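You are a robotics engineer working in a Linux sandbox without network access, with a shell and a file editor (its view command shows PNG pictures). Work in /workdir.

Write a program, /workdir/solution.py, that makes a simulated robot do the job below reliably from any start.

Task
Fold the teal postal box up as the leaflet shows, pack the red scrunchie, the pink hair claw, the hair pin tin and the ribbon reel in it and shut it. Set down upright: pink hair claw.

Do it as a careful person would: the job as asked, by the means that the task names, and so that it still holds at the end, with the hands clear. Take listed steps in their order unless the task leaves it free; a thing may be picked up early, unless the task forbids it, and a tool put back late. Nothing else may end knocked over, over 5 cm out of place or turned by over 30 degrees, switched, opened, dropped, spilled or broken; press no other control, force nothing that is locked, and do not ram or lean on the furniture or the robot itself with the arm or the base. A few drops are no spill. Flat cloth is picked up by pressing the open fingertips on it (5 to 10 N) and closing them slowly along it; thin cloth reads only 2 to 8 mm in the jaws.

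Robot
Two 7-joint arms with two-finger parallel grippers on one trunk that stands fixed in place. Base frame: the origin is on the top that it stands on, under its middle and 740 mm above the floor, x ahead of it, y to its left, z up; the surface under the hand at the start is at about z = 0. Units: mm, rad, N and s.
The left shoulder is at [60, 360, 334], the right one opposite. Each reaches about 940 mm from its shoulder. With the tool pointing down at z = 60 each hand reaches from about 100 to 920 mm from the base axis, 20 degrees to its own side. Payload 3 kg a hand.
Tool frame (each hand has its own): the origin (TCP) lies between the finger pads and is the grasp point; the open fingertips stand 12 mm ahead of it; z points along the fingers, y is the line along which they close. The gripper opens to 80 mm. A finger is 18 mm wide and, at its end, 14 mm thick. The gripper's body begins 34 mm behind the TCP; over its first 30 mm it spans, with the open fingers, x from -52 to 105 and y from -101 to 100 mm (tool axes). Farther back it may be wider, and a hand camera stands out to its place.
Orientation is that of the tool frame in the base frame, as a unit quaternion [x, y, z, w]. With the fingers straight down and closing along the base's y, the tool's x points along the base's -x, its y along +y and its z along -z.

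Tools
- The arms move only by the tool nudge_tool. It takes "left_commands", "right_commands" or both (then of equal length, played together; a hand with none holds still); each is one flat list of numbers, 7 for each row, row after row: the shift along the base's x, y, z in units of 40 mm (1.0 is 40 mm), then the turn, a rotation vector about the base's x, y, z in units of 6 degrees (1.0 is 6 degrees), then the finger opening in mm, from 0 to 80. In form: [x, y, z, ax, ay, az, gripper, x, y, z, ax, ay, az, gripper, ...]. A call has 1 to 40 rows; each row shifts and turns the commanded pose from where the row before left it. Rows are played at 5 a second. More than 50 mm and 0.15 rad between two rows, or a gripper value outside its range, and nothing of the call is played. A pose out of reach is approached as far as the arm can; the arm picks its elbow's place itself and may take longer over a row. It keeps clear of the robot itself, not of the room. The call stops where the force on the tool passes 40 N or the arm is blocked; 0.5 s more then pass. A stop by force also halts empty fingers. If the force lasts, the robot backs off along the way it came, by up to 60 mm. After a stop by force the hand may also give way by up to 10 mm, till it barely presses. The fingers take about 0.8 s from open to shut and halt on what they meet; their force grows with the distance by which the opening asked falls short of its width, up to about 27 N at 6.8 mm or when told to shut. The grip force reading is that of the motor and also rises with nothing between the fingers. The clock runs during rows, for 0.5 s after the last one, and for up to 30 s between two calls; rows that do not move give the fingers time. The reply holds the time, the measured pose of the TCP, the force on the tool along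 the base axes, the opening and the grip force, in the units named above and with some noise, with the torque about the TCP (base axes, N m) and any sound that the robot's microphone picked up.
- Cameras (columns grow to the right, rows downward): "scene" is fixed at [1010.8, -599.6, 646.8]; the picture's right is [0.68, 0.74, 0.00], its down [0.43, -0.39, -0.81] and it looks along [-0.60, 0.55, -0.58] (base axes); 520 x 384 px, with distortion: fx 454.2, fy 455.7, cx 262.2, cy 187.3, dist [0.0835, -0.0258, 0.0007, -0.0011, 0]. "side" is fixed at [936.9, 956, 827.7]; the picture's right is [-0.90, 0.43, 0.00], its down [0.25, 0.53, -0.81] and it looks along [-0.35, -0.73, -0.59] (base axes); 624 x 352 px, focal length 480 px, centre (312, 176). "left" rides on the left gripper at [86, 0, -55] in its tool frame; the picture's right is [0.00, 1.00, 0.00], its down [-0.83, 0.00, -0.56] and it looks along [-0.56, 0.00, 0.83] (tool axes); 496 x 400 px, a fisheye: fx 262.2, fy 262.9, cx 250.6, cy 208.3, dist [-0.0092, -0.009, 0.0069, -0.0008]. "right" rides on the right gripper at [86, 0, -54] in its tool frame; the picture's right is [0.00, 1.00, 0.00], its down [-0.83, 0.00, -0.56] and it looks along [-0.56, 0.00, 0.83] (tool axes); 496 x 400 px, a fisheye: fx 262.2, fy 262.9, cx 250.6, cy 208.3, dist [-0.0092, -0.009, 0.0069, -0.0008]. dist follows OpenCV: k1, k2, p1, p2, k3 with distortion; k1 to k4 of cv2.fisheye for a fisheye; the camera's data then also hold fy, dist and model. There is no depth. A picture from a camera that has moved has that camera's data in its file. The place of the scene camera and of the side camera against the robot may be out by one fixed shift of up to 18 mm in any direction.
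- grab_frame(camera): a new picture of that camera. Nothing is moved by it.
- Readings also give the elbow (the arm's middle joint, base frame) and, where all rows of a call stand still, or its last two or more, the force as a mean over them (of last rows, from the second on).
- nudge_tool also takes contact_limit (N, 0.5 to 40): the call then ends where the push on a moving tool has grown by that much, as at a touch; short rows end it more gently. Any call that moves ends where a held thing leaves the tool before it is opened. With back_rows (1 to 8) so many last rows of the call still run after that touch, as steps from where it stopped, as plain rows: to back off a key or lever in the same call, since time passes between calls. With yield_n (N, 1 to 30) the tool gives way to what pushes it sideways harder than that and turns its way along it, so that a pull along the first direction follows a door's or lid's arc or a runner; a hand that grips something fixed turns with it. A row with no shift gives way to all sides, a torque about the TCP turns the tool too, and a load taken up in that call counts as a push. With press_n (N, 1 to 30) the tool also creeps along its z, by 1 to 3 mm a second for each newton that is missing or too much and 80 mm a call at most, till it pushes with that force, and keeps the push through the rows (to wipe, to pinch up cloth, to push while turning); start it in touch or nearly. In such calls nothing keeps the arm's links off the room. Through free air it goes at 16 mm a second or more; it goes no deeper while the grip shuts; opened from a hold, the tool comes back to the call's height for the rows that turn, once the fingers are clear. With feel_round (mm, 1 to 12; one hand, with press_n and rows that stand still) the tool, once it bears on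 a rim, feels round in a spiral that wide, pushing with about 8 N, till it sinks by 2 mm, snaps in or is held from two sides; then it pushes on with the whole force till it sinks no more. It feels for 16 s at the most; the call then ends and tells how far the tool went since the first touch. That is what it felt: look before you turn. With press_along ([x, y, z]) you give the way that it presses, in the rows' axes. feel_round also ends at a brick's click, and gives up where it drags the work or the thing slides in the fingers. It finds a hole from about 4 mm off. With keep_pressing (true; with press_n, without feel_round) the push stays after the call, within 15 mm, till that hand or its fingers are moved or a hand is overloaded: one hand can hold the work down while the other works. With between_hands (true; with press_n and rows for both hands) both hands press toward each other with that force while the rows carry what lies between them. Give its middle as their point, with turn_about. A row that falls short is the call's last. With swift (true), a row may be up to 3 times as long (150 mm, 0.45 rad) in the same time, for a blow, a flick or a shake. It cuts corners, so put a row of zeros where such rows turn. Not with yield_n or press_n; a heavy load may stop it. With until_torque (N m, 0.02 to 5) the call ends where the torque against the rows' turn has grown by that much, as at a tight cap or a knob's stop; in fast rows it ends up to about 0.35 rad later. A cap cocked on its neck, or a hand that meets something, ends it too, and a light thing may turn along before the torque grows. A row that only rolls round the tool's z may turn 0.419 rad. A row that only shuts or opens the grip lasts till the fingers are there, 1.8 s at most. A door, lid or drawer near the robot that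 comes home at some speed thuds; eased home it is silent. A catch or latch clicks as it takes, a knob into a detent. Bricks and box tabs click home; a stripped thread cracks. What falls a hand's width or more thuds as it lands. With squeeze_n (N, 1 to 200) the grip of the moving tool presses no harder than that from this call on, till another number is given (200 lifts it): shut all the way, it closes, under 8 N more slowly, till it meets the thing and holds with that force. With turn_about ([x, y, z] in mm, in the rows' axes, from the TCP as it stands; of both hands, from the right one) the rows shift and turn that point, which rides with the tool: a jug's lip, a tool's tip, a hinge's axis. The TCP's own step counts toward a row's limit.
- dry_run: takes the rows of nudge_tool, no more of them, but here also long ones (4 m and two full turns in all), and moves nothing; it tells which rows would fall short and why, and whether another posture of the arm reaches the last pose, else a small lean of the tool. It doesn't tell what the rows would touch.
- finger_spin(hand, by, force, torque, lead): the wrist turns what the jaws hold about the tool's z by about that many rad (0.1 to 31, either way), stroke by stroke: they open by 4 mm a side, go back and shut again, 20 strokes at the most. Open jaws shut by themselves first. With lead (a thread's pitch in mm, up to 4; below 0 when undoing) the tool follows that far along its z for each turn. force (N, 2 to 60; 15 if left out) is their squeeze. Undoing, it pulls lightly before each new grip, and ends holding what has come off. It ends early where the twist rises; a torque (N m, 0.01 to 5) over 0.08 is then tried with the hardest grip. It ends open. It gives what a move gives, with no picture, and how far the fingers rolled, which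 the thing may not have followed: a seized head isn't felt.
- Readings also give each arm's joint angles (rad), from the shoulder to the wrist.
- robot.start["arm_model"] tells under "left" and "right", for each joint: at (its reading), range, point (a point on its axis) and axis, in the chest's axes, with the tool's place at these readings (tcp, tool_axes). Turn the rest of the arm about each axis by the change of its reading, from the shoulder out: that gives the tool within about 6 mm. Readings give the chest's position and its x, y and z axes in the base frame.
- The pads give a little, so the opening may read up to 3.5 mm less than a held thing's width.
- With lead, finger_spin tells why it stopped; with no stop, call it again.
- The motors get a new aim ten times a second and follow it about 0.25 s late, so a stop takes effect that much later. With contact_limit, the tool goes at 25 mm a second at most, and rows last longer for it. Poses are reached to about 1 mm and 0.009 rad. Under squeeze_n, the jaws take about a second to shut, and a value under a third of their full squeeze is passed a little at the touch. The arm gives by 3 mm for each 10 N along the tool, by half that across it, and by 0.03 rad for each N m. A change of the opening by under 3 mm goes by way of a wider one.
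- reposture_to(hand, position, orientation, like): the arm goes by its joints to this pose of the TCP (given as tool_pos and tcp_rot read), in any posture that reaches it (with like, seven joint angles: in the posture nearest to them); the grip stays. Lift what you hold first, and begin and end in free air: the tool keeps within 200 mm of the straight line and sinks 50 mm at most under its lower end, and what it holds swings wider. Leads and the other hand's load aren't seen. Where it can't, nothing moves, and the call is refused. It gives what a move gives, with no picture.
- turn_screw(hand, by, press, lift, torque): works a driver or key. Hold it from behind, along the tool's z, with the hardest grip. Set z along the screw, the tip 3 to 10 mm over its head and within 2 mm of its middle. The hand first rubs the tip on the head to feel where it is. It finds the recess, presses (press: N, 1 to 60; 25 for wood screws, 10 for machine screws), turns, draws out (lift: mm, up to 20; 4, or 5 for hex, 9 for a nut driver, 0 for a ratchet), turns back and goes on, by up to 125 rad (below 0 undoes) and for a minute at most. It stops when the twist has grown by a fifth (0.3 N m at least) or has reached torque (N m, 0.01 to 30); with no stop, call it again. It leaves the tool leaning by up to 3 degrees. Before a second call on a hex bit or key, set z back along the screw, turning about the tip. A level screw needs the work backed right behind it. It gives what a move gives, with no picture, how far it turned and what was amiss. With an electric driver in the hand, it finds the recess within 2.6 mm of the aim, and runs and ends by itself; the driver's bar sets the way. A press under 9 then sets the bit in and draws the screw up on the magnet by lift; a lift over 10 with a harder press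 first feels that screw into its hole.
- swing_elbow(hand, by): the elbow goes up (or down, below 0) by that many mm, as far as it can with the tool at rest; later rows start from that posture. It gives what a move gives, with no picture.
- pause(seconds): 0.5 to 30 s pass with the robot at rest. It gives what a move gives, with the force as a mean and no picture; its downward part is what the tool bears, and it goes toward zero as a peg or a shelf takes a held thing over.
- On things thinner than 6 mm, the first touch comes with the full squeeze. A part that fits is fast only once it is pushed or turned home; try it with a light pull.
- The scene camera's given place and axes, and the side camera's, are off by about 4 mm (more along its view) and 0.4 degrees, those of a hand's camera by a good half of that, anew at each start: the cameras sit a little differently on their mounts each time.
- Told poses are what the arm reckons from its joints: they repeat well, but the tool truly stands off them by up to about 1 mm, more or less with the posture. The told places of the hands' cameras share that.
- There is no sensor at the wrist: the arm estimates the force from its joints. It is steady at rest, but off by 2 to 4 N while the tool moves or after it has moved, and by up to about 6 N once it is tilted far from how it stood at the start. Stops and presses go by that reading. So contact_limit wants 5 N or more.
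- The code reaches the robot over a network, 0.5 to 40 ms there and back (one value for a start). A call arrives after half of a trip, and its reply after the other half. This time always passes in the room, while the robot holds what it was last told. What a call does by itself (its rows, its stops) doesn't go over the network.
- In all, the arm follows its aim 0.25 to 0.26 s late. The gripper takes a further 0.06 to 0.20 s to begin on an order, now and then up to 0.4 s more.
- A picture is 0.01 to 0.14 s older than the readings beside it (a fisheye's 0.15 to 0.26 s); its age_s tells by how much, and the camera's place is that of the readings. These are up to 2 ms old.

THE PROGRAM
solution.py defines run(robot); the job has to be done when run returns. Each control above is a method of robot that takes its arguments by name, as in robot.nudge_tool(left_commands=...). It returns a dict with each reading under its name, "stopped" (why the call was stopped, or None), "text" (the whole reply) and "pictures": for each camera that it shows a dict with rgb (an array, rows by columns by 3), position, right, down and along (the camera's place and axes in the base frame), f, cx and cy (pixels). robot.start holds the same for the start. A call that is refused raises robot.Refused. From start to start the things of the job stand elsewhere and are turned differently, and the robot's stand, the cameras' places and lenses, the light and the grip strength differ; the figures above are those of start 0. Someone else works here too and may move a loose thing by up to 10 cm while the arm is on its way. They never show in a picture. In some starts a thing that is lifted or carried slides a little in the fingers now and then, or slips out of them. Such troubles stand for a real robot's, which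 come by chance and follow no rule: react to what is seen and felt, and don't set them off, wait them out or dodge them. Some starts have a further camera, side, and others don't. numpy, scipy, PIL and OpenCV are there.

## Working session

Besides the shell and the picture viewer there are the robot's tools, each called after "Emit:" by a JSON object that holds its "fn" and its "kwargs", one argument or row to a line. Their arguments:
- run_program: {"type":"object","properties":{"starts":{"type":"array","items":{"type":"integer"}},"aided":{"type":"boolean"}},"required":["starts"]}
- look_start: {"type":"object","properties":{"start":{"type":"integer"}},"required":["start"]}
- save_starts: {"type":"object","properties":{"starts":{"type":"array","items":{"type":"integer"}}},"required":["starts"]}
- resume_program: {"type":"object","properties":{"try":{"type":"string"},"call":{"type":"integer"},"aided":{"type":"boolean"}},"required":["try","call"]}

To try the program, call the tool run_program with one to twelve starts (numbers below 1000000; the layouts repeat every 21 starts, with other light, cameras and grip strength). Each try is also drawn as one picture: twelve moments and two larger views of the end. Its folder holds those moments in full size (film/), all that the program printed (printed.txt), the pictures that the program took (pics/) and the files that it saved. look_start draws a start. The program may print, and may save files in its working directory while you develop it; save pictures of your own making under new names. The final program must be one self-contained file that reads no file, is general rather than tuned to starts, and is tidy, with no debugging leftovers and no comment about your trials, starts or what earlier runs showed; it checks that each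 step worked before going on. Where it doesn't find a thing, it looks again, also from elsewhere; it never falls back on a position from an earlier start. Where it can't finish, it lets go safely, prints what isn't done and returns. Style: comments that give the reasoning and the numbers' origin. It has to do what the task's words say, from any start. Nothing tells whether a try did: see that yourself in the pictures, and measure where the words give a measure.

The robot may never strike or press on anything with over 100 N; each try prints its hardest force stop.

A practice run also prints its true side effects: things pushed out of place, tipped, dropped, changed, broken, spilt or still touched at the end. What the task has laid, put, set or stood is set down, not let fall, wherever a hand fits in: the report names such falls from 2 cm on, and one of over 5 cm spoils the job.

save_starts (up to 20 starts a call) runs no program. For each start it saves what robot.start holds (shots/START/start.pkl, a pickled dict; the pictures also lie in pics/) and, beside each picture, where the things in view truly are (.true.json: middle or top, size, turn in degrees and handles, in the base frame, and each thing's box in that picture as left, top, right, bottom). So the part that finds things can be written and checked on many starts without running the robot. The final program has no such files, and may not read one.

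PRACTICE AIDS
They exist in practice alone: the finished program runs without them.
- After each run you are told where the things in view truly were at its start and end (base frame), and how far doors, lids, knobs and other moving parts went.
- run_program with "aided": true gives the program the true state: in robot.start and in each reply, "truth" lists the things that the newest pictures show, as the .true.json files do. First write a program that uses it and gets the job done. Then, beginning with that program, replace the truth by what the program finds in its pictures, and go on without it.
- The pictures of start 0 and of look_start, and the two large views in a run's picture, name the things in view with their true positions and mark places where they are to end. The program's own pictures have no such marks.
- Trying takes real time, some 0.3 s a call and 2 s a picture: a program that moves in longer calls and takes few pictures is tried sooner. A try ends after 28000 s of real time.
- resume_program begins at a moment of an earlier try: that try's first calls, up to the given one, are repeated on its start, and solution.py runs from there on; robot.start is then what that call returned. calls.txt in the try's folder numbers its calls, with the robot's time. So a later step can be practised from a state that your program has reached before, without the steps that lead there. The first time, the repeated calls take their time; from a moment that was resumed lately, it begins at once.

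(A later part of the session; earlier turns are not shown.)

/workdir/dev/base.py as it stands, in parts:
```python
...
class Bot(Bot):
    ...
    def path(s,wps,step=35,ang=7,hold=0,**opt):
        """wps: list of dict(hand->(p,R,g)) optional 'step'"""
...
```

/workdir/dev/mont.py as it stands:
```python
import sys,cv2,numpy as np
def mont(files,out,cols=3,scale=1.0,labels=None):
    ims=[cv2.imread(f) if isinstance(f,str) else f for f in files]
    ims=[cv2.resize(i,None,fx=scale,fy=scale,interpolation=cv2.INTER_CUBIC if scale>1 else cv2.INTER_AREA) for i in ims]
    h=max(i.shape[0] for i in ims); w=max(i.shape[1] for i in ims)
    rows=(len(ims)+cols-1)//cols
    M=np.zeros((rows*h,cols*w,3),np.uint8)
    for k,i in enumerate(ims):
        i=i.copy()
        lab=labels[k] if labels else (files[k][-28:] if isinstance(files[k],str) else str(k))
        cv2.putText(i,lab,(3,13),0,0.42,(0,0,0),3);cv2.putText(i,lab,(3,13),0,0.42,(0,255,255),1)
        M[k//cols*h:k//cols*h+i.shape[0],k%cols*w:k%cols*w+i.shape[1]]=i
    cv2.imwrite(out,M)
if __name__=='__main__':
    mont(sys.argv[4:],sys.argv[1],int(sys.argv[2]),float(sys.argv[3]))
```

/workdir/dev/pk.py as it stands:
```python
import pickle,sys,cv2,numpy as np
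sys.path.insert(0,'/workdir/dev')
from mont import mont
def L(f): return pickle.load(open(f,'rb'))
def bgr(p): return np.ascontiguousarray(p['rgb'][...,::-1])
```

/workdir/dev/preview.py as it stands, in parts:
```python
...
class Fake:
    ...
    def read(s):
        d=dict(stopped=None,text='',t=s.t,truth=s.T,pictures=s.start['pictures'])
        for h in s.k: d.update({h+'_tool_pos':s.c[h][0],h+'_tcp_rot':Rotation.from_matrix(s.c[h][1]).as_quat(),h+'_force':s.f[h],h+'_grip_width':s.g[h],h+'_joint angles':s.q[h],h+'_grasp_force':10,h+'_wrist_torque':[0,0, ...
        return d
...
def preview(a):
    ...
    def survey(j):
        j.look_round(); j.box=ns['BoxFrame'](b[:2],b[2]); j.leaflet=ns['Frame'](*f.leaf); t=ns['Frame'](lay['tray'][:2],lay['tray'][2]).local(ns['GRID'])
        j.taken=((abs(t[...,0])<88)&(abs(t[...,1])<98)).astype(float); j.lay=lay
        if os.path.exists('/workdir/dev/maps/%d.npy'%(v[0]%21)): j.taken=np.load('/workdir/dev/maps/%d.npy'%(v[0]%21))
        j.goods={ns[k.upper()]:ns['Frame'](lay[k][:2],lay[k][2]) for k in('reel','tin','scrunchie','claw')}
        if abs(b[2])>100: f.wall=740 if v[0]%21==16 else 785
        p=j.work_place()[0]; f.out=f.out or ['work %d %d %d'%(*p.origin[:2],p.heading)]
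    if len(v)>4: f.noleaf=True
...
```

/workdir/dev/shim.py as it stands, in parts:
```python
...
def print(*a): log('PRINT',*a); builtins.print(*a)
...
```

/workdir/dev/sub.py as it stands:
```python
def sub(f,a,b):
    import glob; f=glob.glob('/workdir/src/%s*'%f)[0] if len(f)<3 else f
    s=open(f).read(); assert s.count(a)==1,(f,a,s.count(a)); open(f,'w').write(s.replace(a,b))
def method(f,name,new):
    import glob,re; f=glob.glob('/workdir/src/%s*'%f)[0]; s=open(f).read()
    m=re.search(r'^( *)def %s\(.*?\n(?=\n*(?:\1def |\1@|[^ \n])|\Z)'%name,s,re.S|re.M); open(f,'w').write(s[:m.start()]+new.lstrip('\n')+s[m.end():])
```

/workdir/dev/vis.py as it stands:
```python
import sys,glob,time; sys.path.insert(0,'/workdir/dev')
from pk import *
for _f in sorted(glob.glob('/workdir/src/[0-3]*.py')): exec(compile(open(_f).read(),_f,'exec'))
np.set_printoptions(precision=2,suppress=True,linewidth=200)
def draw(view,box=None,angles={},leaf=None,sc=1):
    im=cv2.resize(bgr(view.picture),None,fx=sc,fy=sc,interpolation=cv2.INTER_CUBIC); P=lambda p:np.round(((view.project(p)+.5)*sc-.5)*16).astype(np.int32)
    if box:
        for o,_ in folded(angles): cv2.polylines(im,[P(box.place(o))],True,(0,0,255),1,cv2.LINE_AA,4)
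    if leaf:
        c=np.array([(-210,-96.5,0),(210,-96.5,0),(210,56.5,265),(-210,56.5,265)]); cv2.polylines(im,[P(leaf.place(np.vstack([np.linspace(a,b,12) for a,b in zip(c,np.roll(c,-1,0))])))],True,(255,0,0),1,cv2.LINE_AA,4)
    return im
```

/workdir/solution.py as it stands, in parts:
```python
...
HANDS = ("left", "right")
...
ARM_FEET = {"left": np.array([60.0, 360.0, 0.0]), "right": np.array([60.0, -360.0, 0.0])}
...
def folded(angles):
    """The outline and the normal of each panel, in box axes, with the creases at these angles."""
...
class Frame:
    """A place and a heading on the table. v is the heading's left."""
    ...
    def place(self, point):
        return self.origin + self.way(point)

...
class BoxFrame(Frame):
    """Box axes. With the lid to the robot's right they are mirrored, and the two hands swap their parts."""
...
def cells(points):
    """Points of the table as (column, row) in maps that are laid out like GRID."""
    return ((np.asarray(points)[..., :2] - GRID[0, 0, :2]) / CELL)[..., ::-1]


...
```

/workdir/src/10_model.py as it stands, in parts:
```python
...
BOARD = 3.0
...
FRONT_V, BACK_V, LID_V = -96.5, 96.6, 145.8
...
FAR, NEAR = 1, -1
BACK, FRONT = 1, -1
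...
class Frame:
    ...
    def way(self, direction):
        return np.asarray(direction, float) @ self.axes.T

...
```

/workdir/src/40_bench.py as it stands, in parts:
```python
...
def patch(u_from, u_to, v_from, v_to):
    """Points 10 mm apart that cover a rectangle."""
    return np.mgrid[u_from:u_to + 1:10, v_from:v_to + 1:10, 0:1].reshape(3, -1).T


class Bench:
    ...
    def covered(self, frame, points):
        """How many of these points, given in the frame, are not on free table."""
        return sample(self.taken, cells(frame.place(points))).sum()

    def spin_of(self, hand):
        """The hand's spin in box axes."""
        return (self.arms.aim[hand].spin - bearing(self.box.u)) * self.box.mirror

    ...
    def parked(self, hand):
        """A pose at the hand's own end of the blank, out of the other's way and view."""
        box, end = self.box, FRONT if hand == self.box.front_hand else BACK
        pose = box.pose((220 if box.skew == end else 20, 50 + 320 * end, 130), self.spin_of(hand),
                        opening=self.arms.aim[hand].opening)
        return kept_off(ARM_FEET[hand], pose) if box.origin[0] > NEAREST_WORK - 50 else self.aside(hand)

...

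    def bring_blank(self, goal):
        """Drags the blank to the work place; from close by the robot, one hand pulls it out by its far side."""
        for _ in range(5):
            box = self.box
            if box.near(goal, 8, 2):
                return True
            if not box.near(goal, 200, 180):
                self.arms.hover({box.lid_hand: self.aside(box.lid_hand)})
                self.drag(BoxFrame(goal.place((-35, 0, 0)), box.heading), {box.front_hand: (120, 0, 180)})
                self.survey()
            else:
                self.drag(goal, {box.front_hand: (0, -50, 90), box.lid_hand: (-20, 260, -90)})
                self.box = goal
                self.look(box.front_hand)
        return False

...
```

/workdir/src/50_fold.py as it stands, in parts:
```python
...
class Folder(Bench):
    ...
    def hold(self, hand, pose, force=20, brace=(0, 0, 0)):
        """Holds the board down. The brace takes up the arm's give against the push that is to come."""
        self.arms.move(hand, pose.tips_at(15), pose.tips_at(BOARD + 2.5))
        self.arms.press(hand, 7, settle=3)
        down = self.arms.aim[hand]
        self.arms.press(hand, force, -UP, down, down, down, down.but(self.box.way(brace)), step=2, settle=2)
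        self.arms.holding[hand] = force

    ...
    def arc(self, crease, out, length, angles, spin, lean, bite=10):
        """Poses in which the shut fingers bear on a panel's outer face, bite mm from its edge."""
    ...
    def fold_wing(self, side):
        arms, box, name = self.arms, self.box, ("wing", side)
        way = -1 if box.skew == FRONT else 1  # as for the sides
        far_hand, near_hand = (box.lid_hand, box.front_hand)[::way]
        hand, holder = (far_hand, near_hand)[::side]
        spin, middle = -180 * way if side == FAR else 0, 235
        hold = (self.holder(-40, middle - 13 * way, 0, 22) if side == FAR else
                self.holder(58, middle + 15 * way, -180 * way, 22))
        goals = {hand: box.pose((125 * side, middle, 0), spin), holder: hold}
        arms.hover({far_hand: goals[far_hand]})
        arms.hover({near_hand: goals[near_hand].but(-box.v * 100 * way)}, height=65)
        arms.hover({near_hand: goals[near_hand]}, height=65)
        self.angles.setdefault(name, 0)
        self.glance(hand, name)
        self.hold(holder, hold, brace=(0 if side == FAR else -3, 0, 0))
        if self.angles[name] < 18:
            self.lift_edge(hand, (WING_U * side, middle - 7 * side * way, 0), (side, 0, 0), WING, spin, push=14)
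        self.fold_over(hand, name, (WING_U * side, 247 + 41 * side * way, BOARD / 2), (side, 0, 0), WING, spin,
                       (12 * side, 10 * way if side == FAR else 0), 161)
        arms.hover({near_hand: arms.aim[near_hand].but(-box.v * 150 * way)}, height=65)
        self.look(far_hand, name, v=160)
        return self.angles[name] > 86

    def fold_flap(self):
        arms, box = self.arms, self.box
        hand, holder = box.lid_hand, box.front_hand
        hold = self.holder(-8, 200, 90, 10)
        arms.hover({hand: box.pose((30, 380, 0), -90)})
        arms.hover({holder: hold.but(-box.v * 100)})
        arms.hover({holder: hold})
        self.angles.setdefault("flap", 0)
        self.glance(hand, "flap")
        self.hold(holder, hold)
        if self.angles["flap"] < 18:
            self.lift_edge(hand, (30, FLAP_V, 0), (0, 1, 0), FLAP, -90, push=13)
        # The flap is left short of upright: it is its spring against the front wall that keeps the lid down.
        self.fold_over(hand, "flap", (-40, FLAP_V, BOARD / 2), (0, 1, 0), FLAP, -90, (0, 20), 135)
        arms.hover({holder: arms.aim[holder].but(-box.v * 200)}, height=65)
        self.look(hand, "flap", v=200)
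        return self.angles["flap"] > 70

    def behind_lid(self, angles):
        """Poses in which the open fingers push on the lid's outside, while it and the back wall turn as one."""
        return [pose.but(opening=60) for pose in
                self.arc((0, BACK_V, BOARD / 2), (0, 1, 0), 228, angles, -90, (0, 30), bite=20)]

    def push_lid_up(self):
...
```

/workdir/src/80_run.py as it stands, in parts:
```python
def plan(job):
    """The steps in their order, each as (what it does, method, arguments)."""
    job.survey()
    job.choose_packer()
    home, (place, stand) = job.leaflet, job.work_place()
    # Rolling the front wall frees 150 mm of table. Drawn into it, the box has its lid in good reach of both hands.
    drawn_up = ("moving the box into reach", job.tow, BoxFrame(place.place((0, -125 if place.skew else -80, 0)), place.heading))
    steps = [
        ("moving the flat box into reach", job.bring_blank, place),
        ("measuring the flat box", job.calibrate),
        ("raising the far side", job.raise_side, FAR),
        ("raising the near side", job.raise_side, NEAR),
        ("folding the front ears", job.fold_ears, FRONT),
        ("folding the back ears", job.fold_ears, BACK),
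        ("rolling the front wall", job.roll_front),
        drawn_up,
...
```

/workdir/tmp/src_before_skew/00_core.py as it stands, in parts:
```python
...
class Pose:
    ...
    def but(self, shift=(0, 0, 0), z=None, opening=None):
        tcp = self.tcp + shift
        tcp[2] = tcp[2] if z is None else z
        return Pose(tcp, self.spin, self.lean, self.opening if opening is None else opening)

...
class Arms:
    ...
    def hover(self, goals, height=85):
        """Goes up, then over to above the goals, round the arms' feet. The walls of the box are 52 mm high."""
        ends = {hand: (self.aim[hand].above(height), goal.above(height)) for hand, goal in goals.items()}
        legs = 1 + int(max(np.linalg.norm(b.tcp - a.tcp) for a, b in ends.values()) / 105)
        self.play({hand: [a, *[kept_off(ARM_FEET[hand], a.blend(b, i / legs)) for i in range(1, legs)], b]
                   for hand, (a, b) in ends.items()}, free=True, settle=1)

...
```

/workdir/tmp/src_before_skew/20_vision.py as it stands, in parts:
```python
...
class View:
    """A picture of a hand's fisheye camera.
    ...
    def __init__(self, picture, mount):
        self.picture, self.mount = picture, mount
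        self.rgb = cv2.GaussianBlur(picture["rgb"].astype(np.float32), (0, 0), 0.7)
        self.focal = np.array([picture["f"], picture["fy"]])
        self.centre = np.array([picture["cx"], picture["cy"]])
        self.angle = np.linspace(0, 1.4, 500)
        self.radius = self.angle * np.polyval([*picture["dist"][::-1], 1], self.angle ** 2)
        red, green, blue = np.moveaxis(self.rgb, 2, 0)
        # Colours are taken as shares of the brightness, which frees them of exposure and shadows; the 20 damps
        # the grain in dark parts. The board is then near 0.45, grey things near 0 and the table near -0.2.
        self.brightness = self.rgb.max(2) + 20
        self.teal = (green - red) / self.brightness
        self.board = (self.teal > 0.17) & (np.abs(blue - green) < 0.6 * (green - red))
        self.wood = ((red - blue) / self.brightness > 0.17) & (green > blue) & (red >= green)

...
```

```bash
cd /workdir && cat > tmp/mp.py <<'E'
import sys,json,numpy as np,cv2
ns={}; exec(open('solution.py').read(),ns); globals().update(ns)
L=json.load(open('dev/layouts.json')); out=[]
for k,w in((8,(552,115,-41)),(19,(485,-57,46))):
    m=np.load('dev/maps/%d.npy'%k); im=np.dstack([255-m*120]*3).astype(np.uint8); im=cv2.resize(im,None,fx=2,fy=2,interpolation=0)
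    c=lambda p:np.round(cells(p)*2).astype(np.int32)
    for dv,col in((0,(0,160,0)),(-125,(255,0,0))):
        b=BoxFrame(w[:2],w[2]); b=BoxFrame(b.place((0,dv,0)),w[2])
        for o,_ in folded({} if not dv else {'front':90,'rim':90,'inner':90,('side',1):90,('side',-1):90}): cv2.polylines(im,[c(b.place(o))],True,col)
    lf=Frame(L[str(k)]['leaf'][:2],L[str(k)]['leaf'][2]); cv2.polylines(im,[c(lf.place([(210,96,0),(-210,96,0),(-210,-96,0),(210,-96,0)]))],True,(0,0,255))
    for h in HANDS:
        for r in(10,330,790): cv2.circle(im,tuple(int(x) for x in c(ARM_FEET[h])),int(r/2.5),(0,0,0))
    out.append(im[::-1,::-1][:600,130:800])
cv2.imwrite('tmp/a.png',np.hstack(out))
E
python3 tmp/mp.py
```

```text
(no output)
```

View /workdir/tmp/a.png

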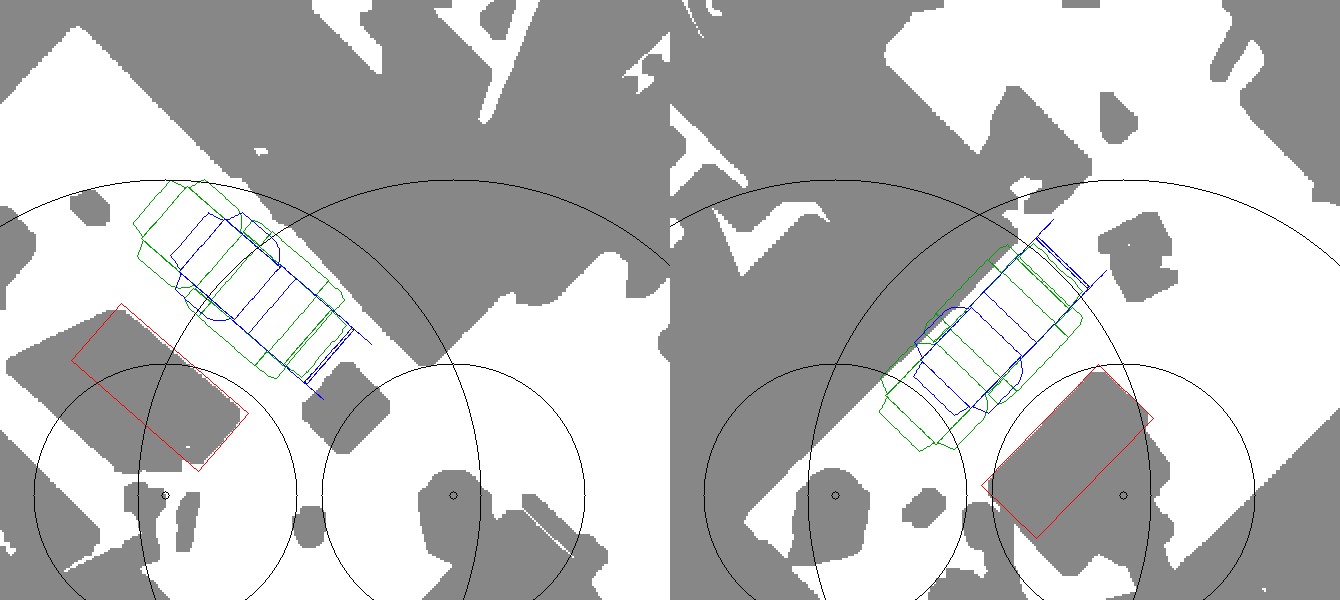

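```bash
cd /workdir && cat dev/kin.py | head -60; python3 -c "
import sys; sys.path.insert(0,'dev')
from pk import *
s=L('shots/8/start.pkl'); m=s['arm_model']['right']
print(m)"
```

```text
import numpy as np
from scipy.spatial.transform import Rotation
def _rod(a,t):
    K=np.array([[0,-a[2],a[1]],[a[2],0,-a[0]],[-a[1],a[0],0]]); return np.eye(3)+np.sin(t)*K+(1-np.cos(t))*K@K
import os; J3=float(os.environ.get('J3',0))
class Kin:
    def __init__(s,start,h):
        m=start['arm_model'][h]; c=np.array(start['chest position'])
        s.q0=np.array(m['at']); s.rng=np.array(m['range']); s.P=np.array(m['point'])+c; s.A=np.array(m['axis']); s.A/=np.linalg.norm(s.A,axis=1)[:,None]
        s.t=np.array(m['tcp'])+c; s.R=Rotation.from_matrix(np.array(m['tool_axes']).T).as_matrix(); s.h=h
    def fk(s,q):
        R=np.eye(3); t=np.zeros(3); P=[];A=[]
        for i in range(7):
            P.append(R@s.P[i]+t); A.append(R@s.A[i]); r=_rod(s.A[i],q[i]-s.q0[i]); t=t+R@(s.P[i]-r@s.P[i]); R=R@r
        return R@s.t+t,R@s.R,np.array(P),np.array(A)
    def ik(s,q,p,R):
        q=q.copy()
        for it in range(25):
            t,Rt,P,A=s.fk(q); e=np.r_[(p-t)/1000,0.3*Rotation.from_matrix(R@Rt.T).as_rotvec()]
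            if np.abs(e).max()<2e-4 and it: break
            J=np.vstack([np.cross(A,(t-P)/1000).T,0.3*A.T]); Ji=J.T@np.linalg.inv(J@J.T+1e-4*np.eye(6))
            z=np.eye(7)[2]*(J3-q[2])*0.7*(it<4)+0.3*(np.clip(q,s.rng[:,0]+0.15,s.rng[:,1]-0.15)-q)
            dq=Ji@e+(np.eye(7)-Ji@J)@z; q=np.clip(q+dq/max(1,np.abs(dq).max()/0.2),s.rng[:,0],s.rng[:,1])
        return q,np.abs(e).max()*1000
def boxpts(c,h,R=np.eye(3),d=12):
    g=[np.linspace(-x,x,max(2,int(2*x/d)+1)) for x in h]; G=np.stack(np.meshgrid(*g),-1).reshape(-1,3)
    G=G[(np.abs(np.abs(G)-h)<1e-6).sum(1)>=2]; return c+G@R.T
CAMR=_rod([0,1,0],np.radians(-34))
HB=[((0,0,-47),(20,101,13),np.eye(3)),((0,0,-83),(24,101,23),np.eye(3)),((0,0,-85),(31,35,23),np.eye(3)),((-41,0,-65),(11,16,21),np.eye(3)),((93,0,-65),(12,12,12),CAMR),((55,0,-80),(32,5,12),np.eye(3)),((0,-70,-115),(8,31,10),np.eye(3))]
HP=np.vstack([boxpts(np.array(c),np.array(h,float),R) for c,h,R in HB])
def fingers(g): return [((0,s*(g/2+7),3),(9,7,9),np.eye(3)) for s in(-1,1)]+[((0,s*(g/2+16),-26),(10.5,10,8),np.eye(3)) for s in(-1,1)]
def sdbox(X,c,h,R):
    d=np.abs((X-c)@R)-h; return np.linalg.norm(np.maximum(d,0),axis=-1)+np.minimum(d.max(-1),0)
class Body:
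    def __init__(s,kin,q,g):
        t,R,P,A=kin.fk(q); s.t,s.R,s.g=t,R,g
        seg=lambda a,b,r,n:[(*(a+(b-a)*k),r) for k in np.linspace(0,1,n)]
        T=lambda *x:t+R@np.array(x,float)
        S=seg(T(0,0,-145),T(0,0,-245),47,5)+[(*T(-45,45,-128),24),(*T(-58,58,-124),18)]
        fa=P[4]-A[4]*(A[4]@(P[4]-P[3]))
        s6=A[5]*(1 if kin.h=='left' else -1)
        S+=seg(T(0,0,-207),P[5],54,3)+[(*(P[5]-s6*70),58)]+seg(P[5]-s6*70,(P[5]+fa)/2,50,4)+seg((P[5]+fa)/2,fa,62,4)+[(*(P[3]+k*A[3]*50),62) for k in(-1,1)]
        s.nfore=len(S)
        S+=seg(P[2],P[1],68,5)+seg(P[0],P[0]-[0,0,240],75,4)
        s.S=np.array(S); s.H=t+HP@R.T
        s.F=t+np.vstack([boxpts(np.array(c),np.array(h,float),r,9) for c,h,r in fingers(g)])@R.T
        s.X=np.vstack([s.S,np.c_[np.vstack([s.H,s.F]),np.zeros(len(s.H)+len(s.F))]])
        s.M=np.vstack([s.X[:s.nfore],s.X[len(S):]])
    def sd(s,X):
        L=(X[:,:3]-s.t)@s.R
        d=np.min([sdbox(L,np.array(c),np.array(h),r) for c,h,r in HB+fingers(s.g)],0)
        return (np.minimum(d,(np.linalg.norm(X[:,None,:3]-s.S[:,:3],axis=2)-s.S[:,3]).min(1))-X[:,3]).min()
    def selfd(s):
        X=np.vstack([s.S[:11],s.X[len(s.S):]]); S=s.S[-6:]
        return (np.linalg.norm(X[:,None,:3]-S[:,:3],axis=2)-S[:,3]-X[:,3:]).min()
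def leaflet_sd(X,c,yaw):
    R=_rod([0,0,1],np.radians(yaw)); L=(X[:,:3]-[c[0],c[1],0])@R
    n=np.array([0,-0.866,0.5])
    d=np.stack([np.abs(L[:,0])-210,L[:,2]-265,(L-[0,-96.5,0])@n,L[:,1]-96.5],1)
    return (np.hypot(np.maximum(d[:,0],0),np.maximum(d[:,1:].max(1),0))+np.minimum(d.max(1),0)-X[:,3]).min()
{'at': [0.06842, 0.08151, 0.01693, 2.23908, -0.00175, 0.821, 0.08657], 'range': [[-2.86234, 2.86234], [-1.72788, 1.72788], [-2.86234, 2.86234], [0.10472, 3.03687], [-2.86234, 2.86234], [-0.57596, 3.12414], [-3.64774, 2.07694]], 'point': [[60.0, -360.0, 0.0], [60.0, -360.0, 0.0], [85.7, -358.2, 315.0], [167.6, -351.2, 308.3], [503.6, -322.2, 107.0], [503.6, -322.2, 107.0], [591.3, -314.6, 0.0]], 'axis': [[0.0, 0.0, 1.0], [-0.0684, 0.9977, 0.0], [0.0812, 0.0056, 0.9967], [-0.0852, 0.9964, 0.0014], [0.7292, 0.0633, -0.6814], [-0.0864, 0.9963, 0.0001], [0.0001, 0.0001, -1.0]], 'slides': [False, False, False, False, False, False, False], 'tcp': [591.3, -314.6, -100.0], 'tool_axes': [[-1.0, 0.0001, -0.0001], [0.0001, 1.0, 0.0001], [0.0001, 0.0001, -1.0]]}
```

```bash
cd /workdir && cat dev/sub.py && cat > tmp/e.py <<'E'
import sys; sys.path.insert(0,'dev')
from sub import *
sub('80','''    # Rolling the front wall frees 150 mm of table. Drawn into it, the box has its lid in good reach of both hands.
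    drawn_up = ("moving the box into reach", job.tow, BoxFrame(place.place((0, -125 if place.skew else -80, 0)), place.heading))
''','''    drawn_up = ("moving the lid into reach", job.tow, job.lid_place(place))
''')
sub('40','''    def bring_blank(self, goal):''','''    def lid_place(self, place):
        """Rolling the front wall frees some table. Drawn into it, the box has its lid in reach of both hands;
        where the robot stands askew, that takes all the room there is."""
        places = {way: BoxFrame(place.place((0, -way, 0)), place.heading) for way in range(80, 161 if place.skew else 81, 5)}
        return places[min(places, key=lambda way: 10 * self.covered(places[way], patch(-100, 60, -120, -100)) - way)]

    def bring_blank(self, goal):''')
sub('50','''spin, middle = -180 * way if side == FAR else 0, 235''','''spin, middle = -180 * way if side == FAR else 0, 235 if way > 0 else 215''')
E
python3 tmp/e.py; sh dev/mk < tmp/body; sed -i "s/f.out=f.out or \['work %d %d %d'%(\*p.origin\[:2\],p.heading)\]/f.out=f.out or ['work %d %d %d tow %d'%(*p.origin[:2],p.heading,np.linalg.norm(j.lid_place(p).origin-p.origin))]/" dev/preview.py;  ARMS=5 J3=0.4 python3 dev/preview.py 8 19
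```

```text
def sub(f,a,b):
    import glob; f=glob.glob('/workdir/src/%s*'%f)[0] if len(f)<3 else f
    s=open(f).read(); assert s.count(a)==1,(f,a,s.count(a)); open(f,'w').write(s.replace(a,b))
def method(f,name,new):
    import glob,re; f=glob.glob('/workdir/src/%s*'%f)[0]; s=open(f).read()
    m=re.search(r'^( *)def %s\(.*?\n(?=\n*(?:\1def |\1@|[^ \n])|\Z)'%name,s,re.S|re.M); open(f,'w').write(s[:m.start()]+new.lstrip('\n')+s[m.end():])
8 t=515 work 552 115 -41 tow 124 fronwall:hold arms=-19@900; fronwall:roll_front arms=-19@1060; fronwall:seat_tabs arms=-6@1120; fronwall:rock_palm arms=-6@1130; nearwing:fold_wing arms=-3@1165; nearwing:view_box arms=-49@724; farwing:fold_wing arms=-53@1165; farwing:lift_edge rstretch=-5@934 rREACH=-1@916; farwing:fold_over rj4=3@1146 rstretch=-13@1146 rREACH=-1@1146; farwing:view_box rREACH=-1@724; theflap:fold_flap rREACH=-1@1184; theflap:hold rREACH=-1@900; theflap:view_box rREACH=-1@724 arms=-29@724; backwall:raise_back arms=-105@1243 rREACH=-1@1235; backwall:crimp_ear arms=-89@1218; backwall:push_lid_up arms=-74@1206; backwall:view_box rREACH=-1@724; thelid:shut rREACH=-1@1277 arms=-50@1282; thelid:push_lid_up arms=-74@1206; thelid:view_box rREACH=-1@724 arms=-59@724
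19 t=537 work 485 -57 46 tow 160 fronwall:roll_front rj7=0@1052 arms=-20@1060; fronwall:hold arms=-23@900; fronwall:seat_tabs arms=-6@1102; fronwall:rock_palm arms=-9@1130; theflap:fold_over lj7=0@1149; backwall:crimp_ear arms=-47@1219; backwall:raise_back arms=-15@1246 lj7=0@1255; backwall:push_lid_up lj4=5@1206 arms=-19@1206 lj6=0@1206 lREACH=-1@1206; thelid:push_lid_up lj4=5@1206 lj6=0@1206 lREACH=-1@1206; thelid:view_box lREACH=-1@724
```

View /workdir/tmp/a.png

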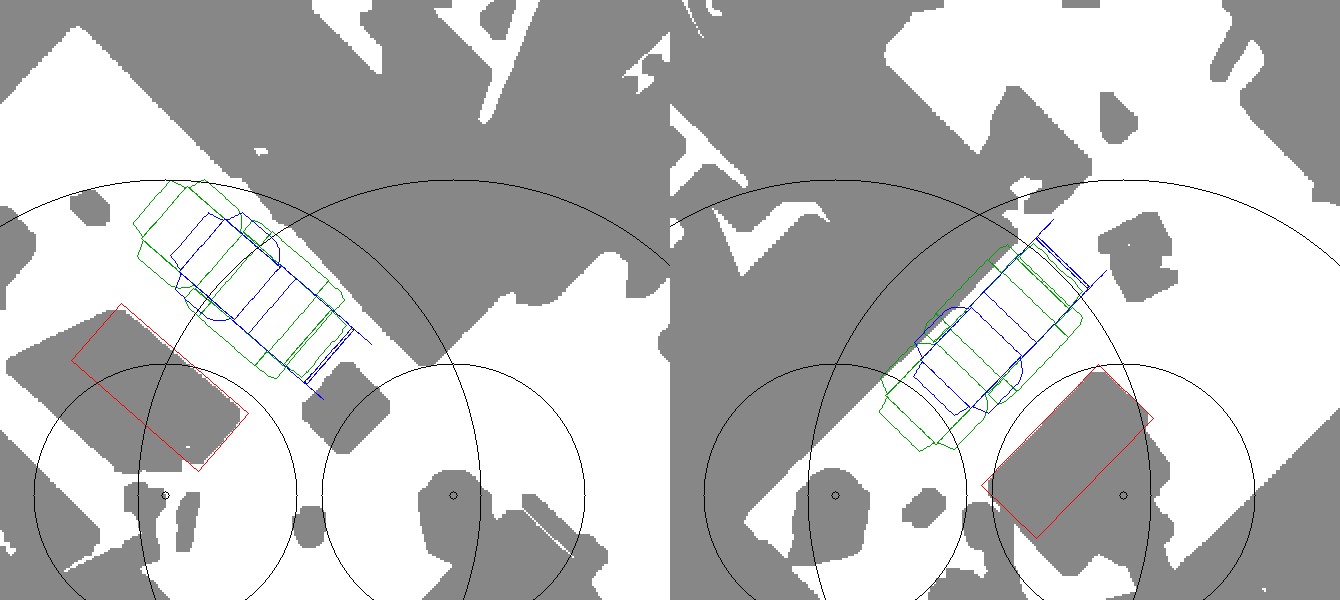

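```bash
cd /workdir && sed -i "s/d=Bd\['left' if h=='right' else 'right'\].sd(Bd\[h\].X)/d=[Bd['left' if h=='right' else 'right'].sd(x[None]) for x in Bd[h].X]/" dev/preview.py; DRAW="nearwing:view_box:arms farwing:fold_wing:arms farwing:fold_over:rstretch" ARMS=5 J3=0.4 python3 dev/preview.py 8
```

```text
8 t=515 work 552 115 -41 tow 140 fronwall:hold arms=-19@900; fronwall:roll_front arms=-19@1060; fronwall:seat_tabs arms=-6@1120; fronwall:rock_palm arms=-6@1130; nearwing:fold_wing arms=-2@1165; nearwing:view_box arms=-48@724; farwing:fold_wing arms=-52@1165; farwing:view_box arms=-48@724; theflap:fold_flap arms=-48@1183; backwall:crimp_ear arms=-17@1219; thelid:shut rj5=0@1279 rREACH=-1@1279 arms=-16@1284; thelid:view_box rj5=0@724 arms=-8@724
```

View /workdir/tmp/a.png

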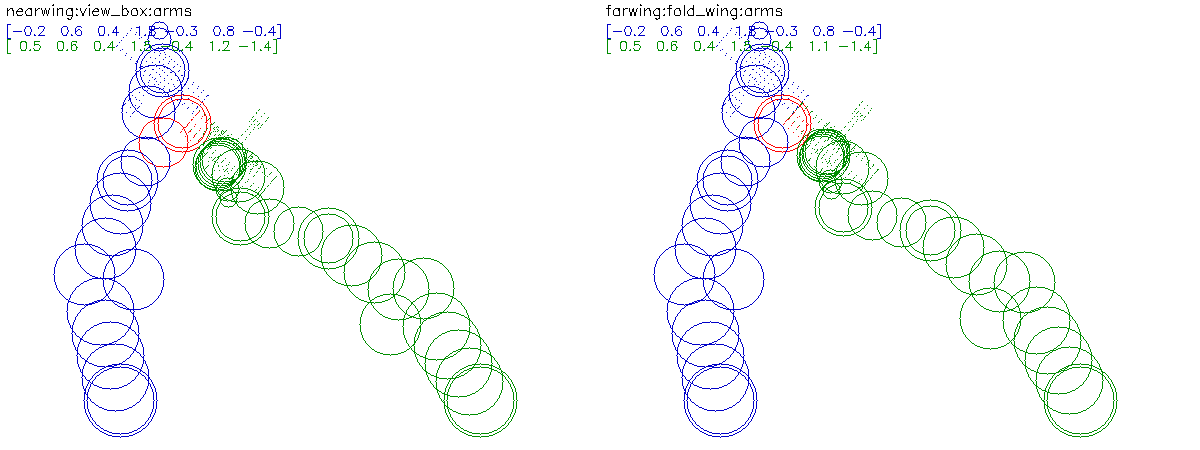

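```bash
cd /workdir && cat > tmp/e.py <<'E'
import sys; sys.path.insert(0,'dev')
from sub import *
sub('40','''        pose = box.pose((220 if box.skew == end else 20, 50 + 320 * end, 130), self.spin_of(hand),
                        opening=self.arms.aim[hand].opening)
''','''        u, out = {0: (20, 320), end: (220, 320), -end: (-20, 390)}[box.skew]
        pose = box.pose((u, 50 + out * end, 130), self.spin_of(hand), opening=self.arms.aim[hand].opening)
''')
sub('50','''        return [pose.but(opening=60) for pose in
                self.arc((0, BACK_V, BOARD / 2), (0, 1, 0), 228, angles, -90, (0, 30), bite=20)]
''','''        lean = 20 if self.box.skew == BACK else 30  # close to its own foot the wrist cannot bend back further
        return [pose.but(opening=60) for pose in
                self.arc((0, BACK_V, BOARD / 2), (0, 1, 0), 228, angles, -90, (0, lean), bite=20)]
''')
E
python3 tmp/e.py; sh dev/mk < tmp/body;  ARMS=5 J3=0.1 python3 dev/preview.py 8 & DRAW="backwall:crimp_ear:arms backwall:push_lid_up:arms backwall:raise_back:arms" ARMS=5 J3=0.1 python3 dev/preview.py 19; wait
```

```text
8 t=519 work 552 115 -41 tow 140 nearside:raise_side lj7=1@971; fronwall:hold arms=-19@900; fronwall:roll_front arms=-19@1060; fronwall:seat_tabs arms=-6@1120; fronwall:rock_palm arms=-6@1130; farwing:fold_over arms=-16@1150; farwing:view_box arms=2@724; theflap:fold_flap arms=-42@1183; theflap:lift_edge arms=-4@928; backwall:crimp_ear arms=-19@1220; thelid:shut rj5=0@1280 arms=-26@1285; thelid:view_box rj5=4@724 arms=-13@724
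19 t=540 work 485 -57 46 tow 160 nearside:raise_side rj7=0@971; fronwall:roll_front arms=-40@1060 rj7=0@1052; fronwall:hold arms=-43@900; fronwall:seat_tabs arms=-29@1102; fronwall:rock_palm arms=-29@1130; theflap:fold_over lj6=0@1146; backwall:crimp_ear arms=-55@1220; backwall:raise_back arms=-38@1247; backwall:push_lid_up arms=-38@1207; thelid:view_box lREACH=-1@724
```

View /workdir/tmp/a.png

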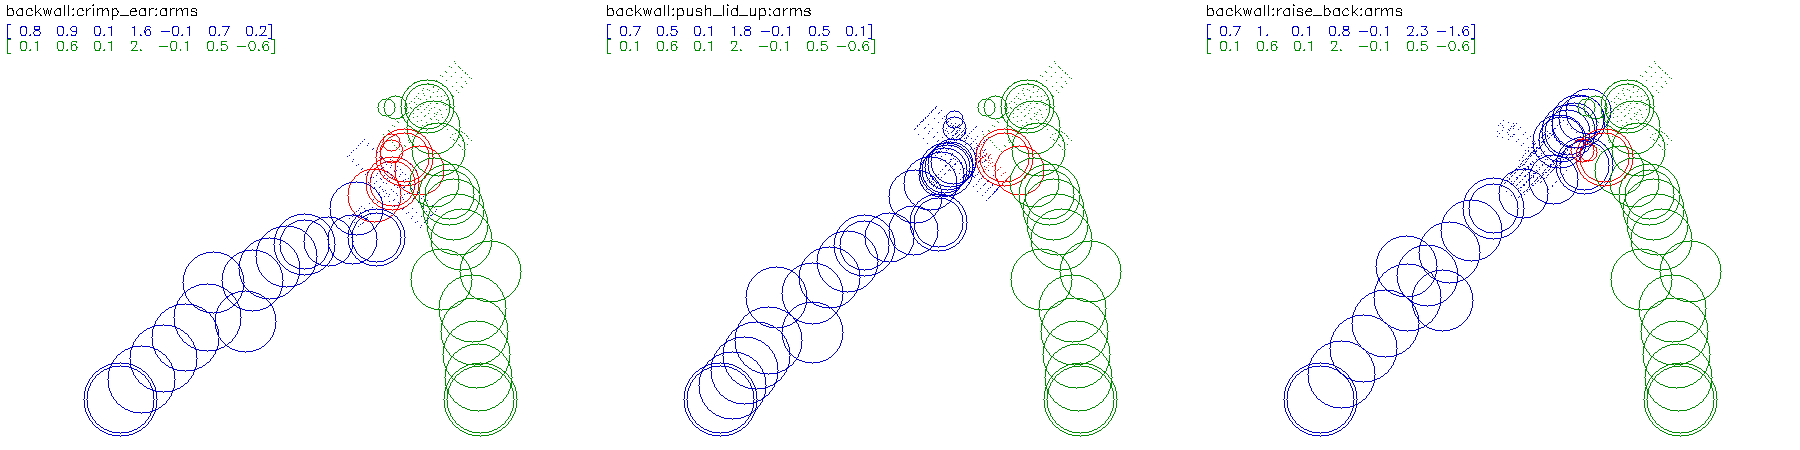

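```bash
cd /workdir && cat > tmp/e.py <<'E'
import sys; sys.path.insert(0,'dev')
from sub import *
method('50','grip_front','''
    def grip_front(self, box):
        """The front hand astride the finished front wall. An arm from the near side leans out of the other's way."""
        u, spin, lean = (-55, 0, -25) if box.skew == BACK else (-30, 180, 0)
        return box.pose((u, -93.1, 28), spin, (lean, 0), 40)
''')
E
python3 tmp/e.py; sh dev/mk < tmp/body;  ARMS=5 J3=0.3 python3 dev/preview.py 19 & DRAW="theflap:fold_flap:arms thelid:shut:arms farwing:fold_over:arms" ARMS=5 J3=0.3 python3 dev/preview.py 8; wait;  ARMS=5 J3=0.3 python3 dev/preview.py 5 16
```

```text
8 t=519 work 552 115 -41 tow 140 fronwall:hold arms=-18@900; fronwall:roll_front arms=-19@1060; fronwall:seat_tabs arms=-6@1121; fronwall:rock_palm arms=-6@1131; theflap:fold_flap arms=-36@1184; theflap:lift_edge arms=3@928; backwall:crimp_ear arms=-17@1221; thelid:shut rj5=0@1280 arms=-20@1286; thelid:view_box rj5=1@724 arms=-10@724
19 t=540 work 485 -57 46 tow 160 fronwall:roll_front rj7=0@1054 arms=-27@1060; fronwall:hold arms=-31@900; fronwall:seat_tabs arms=-14@1103; fronwall:rock_palm arms=-16@1131; theflap:fold_over lj6=0@1147; backwall:crimp_ear arms=-32@1221; backwall:raise_back arms=-20@1248; backwall:push_lid_up arms=-12@1208; thelid:view_box lREACH=-1@724
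5 t=525 work 525 73 5 tow 80 fronears:fold_ear rj7=3@997; backears:fold_ear lj7=4@997; fronwall:hold arms=-19@900; fronwall:roll_front arms=-19@1060; fronwall:seat_tabs arms=-6@1103; fronwall:rock_palm arms=-6@1131; backwall:crimp_ear arms=-17@1221
16 t=630 work 435 -50 180 tow 80 nearside:raise_side rj7=0@971 rREACH=-1@971; fronears:fold_ear lj7=0@997; backears:fold_ear rj7=0@997; fronwall:roll_front arms=3@1052; leafplac:view_box lpole=0@724; leafback:carry_leaflet lelbow=-6@867
```

View /workdir/tmp/a.png

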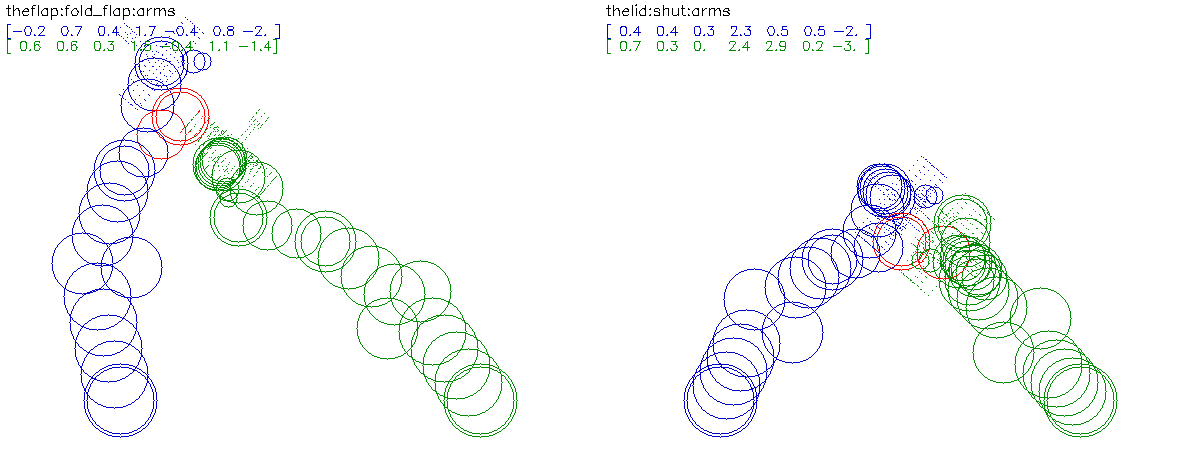

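```bash
cd /workdir && cat > tmp/e.py <<'E'
import sys; sys.path.insert(0,'dev')
from sub import *
sub('50','''        arms.hover({hand: box.pose((30, 380, 0), -90)})
        arms.hover({holder: hold.but(-box.v * 100)})
''','''        arms.hover({hand: box.pose((30, 380, 0), -90), holder: hold.but(-box.v * 150)})
''')
E
python3 tmp/e.py; sh dev/mk < tmp/body; ARMS=5 J3=0.3 python3 dev/preview.py 8 5; cat dev/maps.py; ls -d */*_start* | tail -32
```

```text
8 t=516 work 552 115 -41 tow 140 fronwall:hold arms=-18@900; fronwall:roll_front arms=-19@1060; fronwall:seat_tabs arms=-6@1121; fronwall:rock_palm arms=-6@1131; theflap:lift_edge arms=3@928; backwall:crimp_ear arms=-17@1220; thelid:shut rj5=0@1279 arms=-20@1285; thelid:view_box rj5=1@724 arms=-10@724
5 t=522 work 525 73 5 tow 80 fronears:fold_ear rj7=3@997; backears:fold_ear lj7=4@997; fronwall:hold arms=-19@900; fronwall:roll_front arms=-19@1060; fronwall:seat_tabs arms=-6@1103; fronwall:rock_palm arms=-6@1131; backwall:crimp_ear arms=-17@1220
exec(open('/workdir/dev/vis.py').read()); exec(open('/workdir/src/40_bench.py').read())
import os; ims=[]; os.makedirs('/workdir/dev/maps',exist_ok=True)
for r in sys.argv[1:]:
  for d in sorted(glob.glob('/workdir/runs/%s*'%r)):
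    s=int(d.split('start')[1])%21; j=Bench.__new__(Bench); j.mounts={h:np.zeros(6) for h in HANDS}; j.goods=None
    j.look_round=lambda sh:[View(L(f)[0],j.mounts[f.split('_')[-1][:-4]]) for f in sorted(glob.glob(d+'/s0*.pkl'))[:4]]
    t=time.time(); j.survey(); np.save('/workdir/dev/maps/%d.npy'%s,j.taken)
    im=cv2.cvtColor((255-j.taken*150).astype(np.uint8),8); P=lambda p:np.round(cells(p)).astype(np.int32)
    for x in range(0,1001,200): cv2.line(im,tuple(P((x,-1100))),tuple(P((x,1100))),(190,190,190))
    for y in range(-1000,1001,200): cv2.line(im,tuple(P((-400,y))),tuple(P((1300,y))),(190,190,190) if y else (0,0,0))
    for o,_ in folded({}): cv2.polylines(im,[P(j.box.place(o))],True,(160,160,0))
    cv2.polylines(im,[P(j.leaflet.place([(-210,-96,0),(210,-96,0),(210,96,0),(-210,96,0)]))],True,(255,0,0))
    for g in j.goods.values(): cv2.circle(im,tuple(P(g.origin)),4,(0,0,255))
    for f in ARM_FEET.values(): cv2.circle(im,tuple(P(f)),16,(0,150,0))
    im=np.ascontiguousarray(im[30:320,30:410]); cv2.putText(im,str(s),(3,20),0,.7,(0,0,255),2); ims.append(im)
while len(ims)%3: ims.append(ims[0]*0)
cv2.imwrite('/workdir/tmp/a.png',np.vstack([np.hstack(ims[i:i+3]) for i in range(0,len(ims),3)]))
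runs/072_start2
runs/072_start6
runs/073_start12
runs/073_start16
runs/073_start19
runs/073_start23
runs/073_start3
runs/073_start5
runs/073_start7
runs/073_start8
runs/073_start9
runs/074_start2
runs/074_start3
runs/075_start3
runs/076_start3
runs/077_start0
runs/077_start2
runs/077_start5
runs/078_start2
runs/078_start5
runs/079_start2
runs/080_start2
runs/081_start2
runs/082_start0
runs/082_start16
runs/083_start0
runs/084_start11
runs/084_start13
runs/084_start37
runs/084_start6
runs/085_start11
runs/086_start11
```

```bash
cd /workdir && cat > tmp/hue.py <<'E'
exec(open('/workdir/dev/vis.py').read())
for s in range(40):
    d=L(f'/workdir/shots/{s}/start.pkl'); o=[]
    for h in HANDS:
        v=View(d['pictures'][h],np.zeros(6)); r,g,b=np.moveaxis(v.rgb,2,0)
        near=cv2.dilate(cv2.erode(v.board.astype(np.uint8),np.ones((9,9))),np.ones((51,51)))>0
        m=v.wood&near
        if m.sum()>500: o.append(np.percentile(((g-b)/(r-b+1e-6))[m],[5,50]).round(2))
    print(s,*o,end=' | ')
E
python3 tmp/hue.py
```

```text
0 [0.56 0.58] [0.56 0.59] | 1 [0.53 0.57] [0.46 0.48] | 2 [0.45 0.5 ] | 3 [0.46 0.5 ] [0.47 0.5 ] | 4 [0.52 0.54] [0.51 0.55] | 5 [0.58 0.62] [0.53 0.55] | 6 | 7 [0.45 0.5 ] [0.51 0.55] | 8 [0.53 0.56] [0.46 0.5 ] | 9 [0.51 0.54] [0.47 0.5 ] | 10 [0.57 0.6 ] | 11 [0.52 0.55] [0.51 0.53] | 12 [0.58 0.61] [0.59 0.63] | 13 [0.48 0.51] [0.53 0.55] | 14 [0.56 0.59] [0.57 0.61] | 15 [0.53 0.55] [0.52 0.55] | 16 | 17 [0.65 0.69] [0.49 0.52] | 18 | 19 [0.59 0.64] [0.55 0.6 ] | 20 | 21 [0.42 0.46] [0.51 0.54] | 22 [0.51 0.53] [0.56 0.58] | 23 [0.51 0.53] | 24 [0.55 0.57] [0.54 0.57] | 25 [0.58 0.6 ] [0.57 0.6 ] | 26 [0.52 0.57] [0.45 0.48] | 27 | 28 [0.53 0.59] | 29 [0.49 0.55] [0.52 0.58] | 30 [0.57 0.59] [0.52 0.54] | 31 [0.51 0.54] [0.56 0.59] | 32 [0.56 0.58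] [0.51 0.53] | 33 [0.61 0.65] [0.52 0.53] | 34 [0.53 0.56] [0.57 0.59] | 35 [0.53 0.58] [0.56 0.61] | 36 [0.47 0.5 ] [0.5  0.53] | 37 [0.6  0.65] | 38 [0.52 0.55] [0.45 0.5 ] | 39 [0.52 0.55] | 
```

```bash
cd /workdir && cat > tmp/e.py <<'E'
import sys; sys.path.insert(0,'dev')
from sub import *
sub('20','''& (green > blue) & (red >= green)''','''& (3 * (green - blue) > red - blue) & (red >= green)''')
E
python3 tmp/e.py; sh dev/mk < tmp/body; python3 dev/maps.py 073_start19 073_start8 073_start7 073_start5 073_start12 073_start16; ARMS=5 J3=0.3 python3 dev/preview.py 8 19 | cut -c1-60
```

```text
8 t=516 work 552 115 -41 tow 140 fronwall:hold arms=-18@900;
19 t=537 work 485 -57 46 tow 160 fronwall:roll_front rj7=0@1
```

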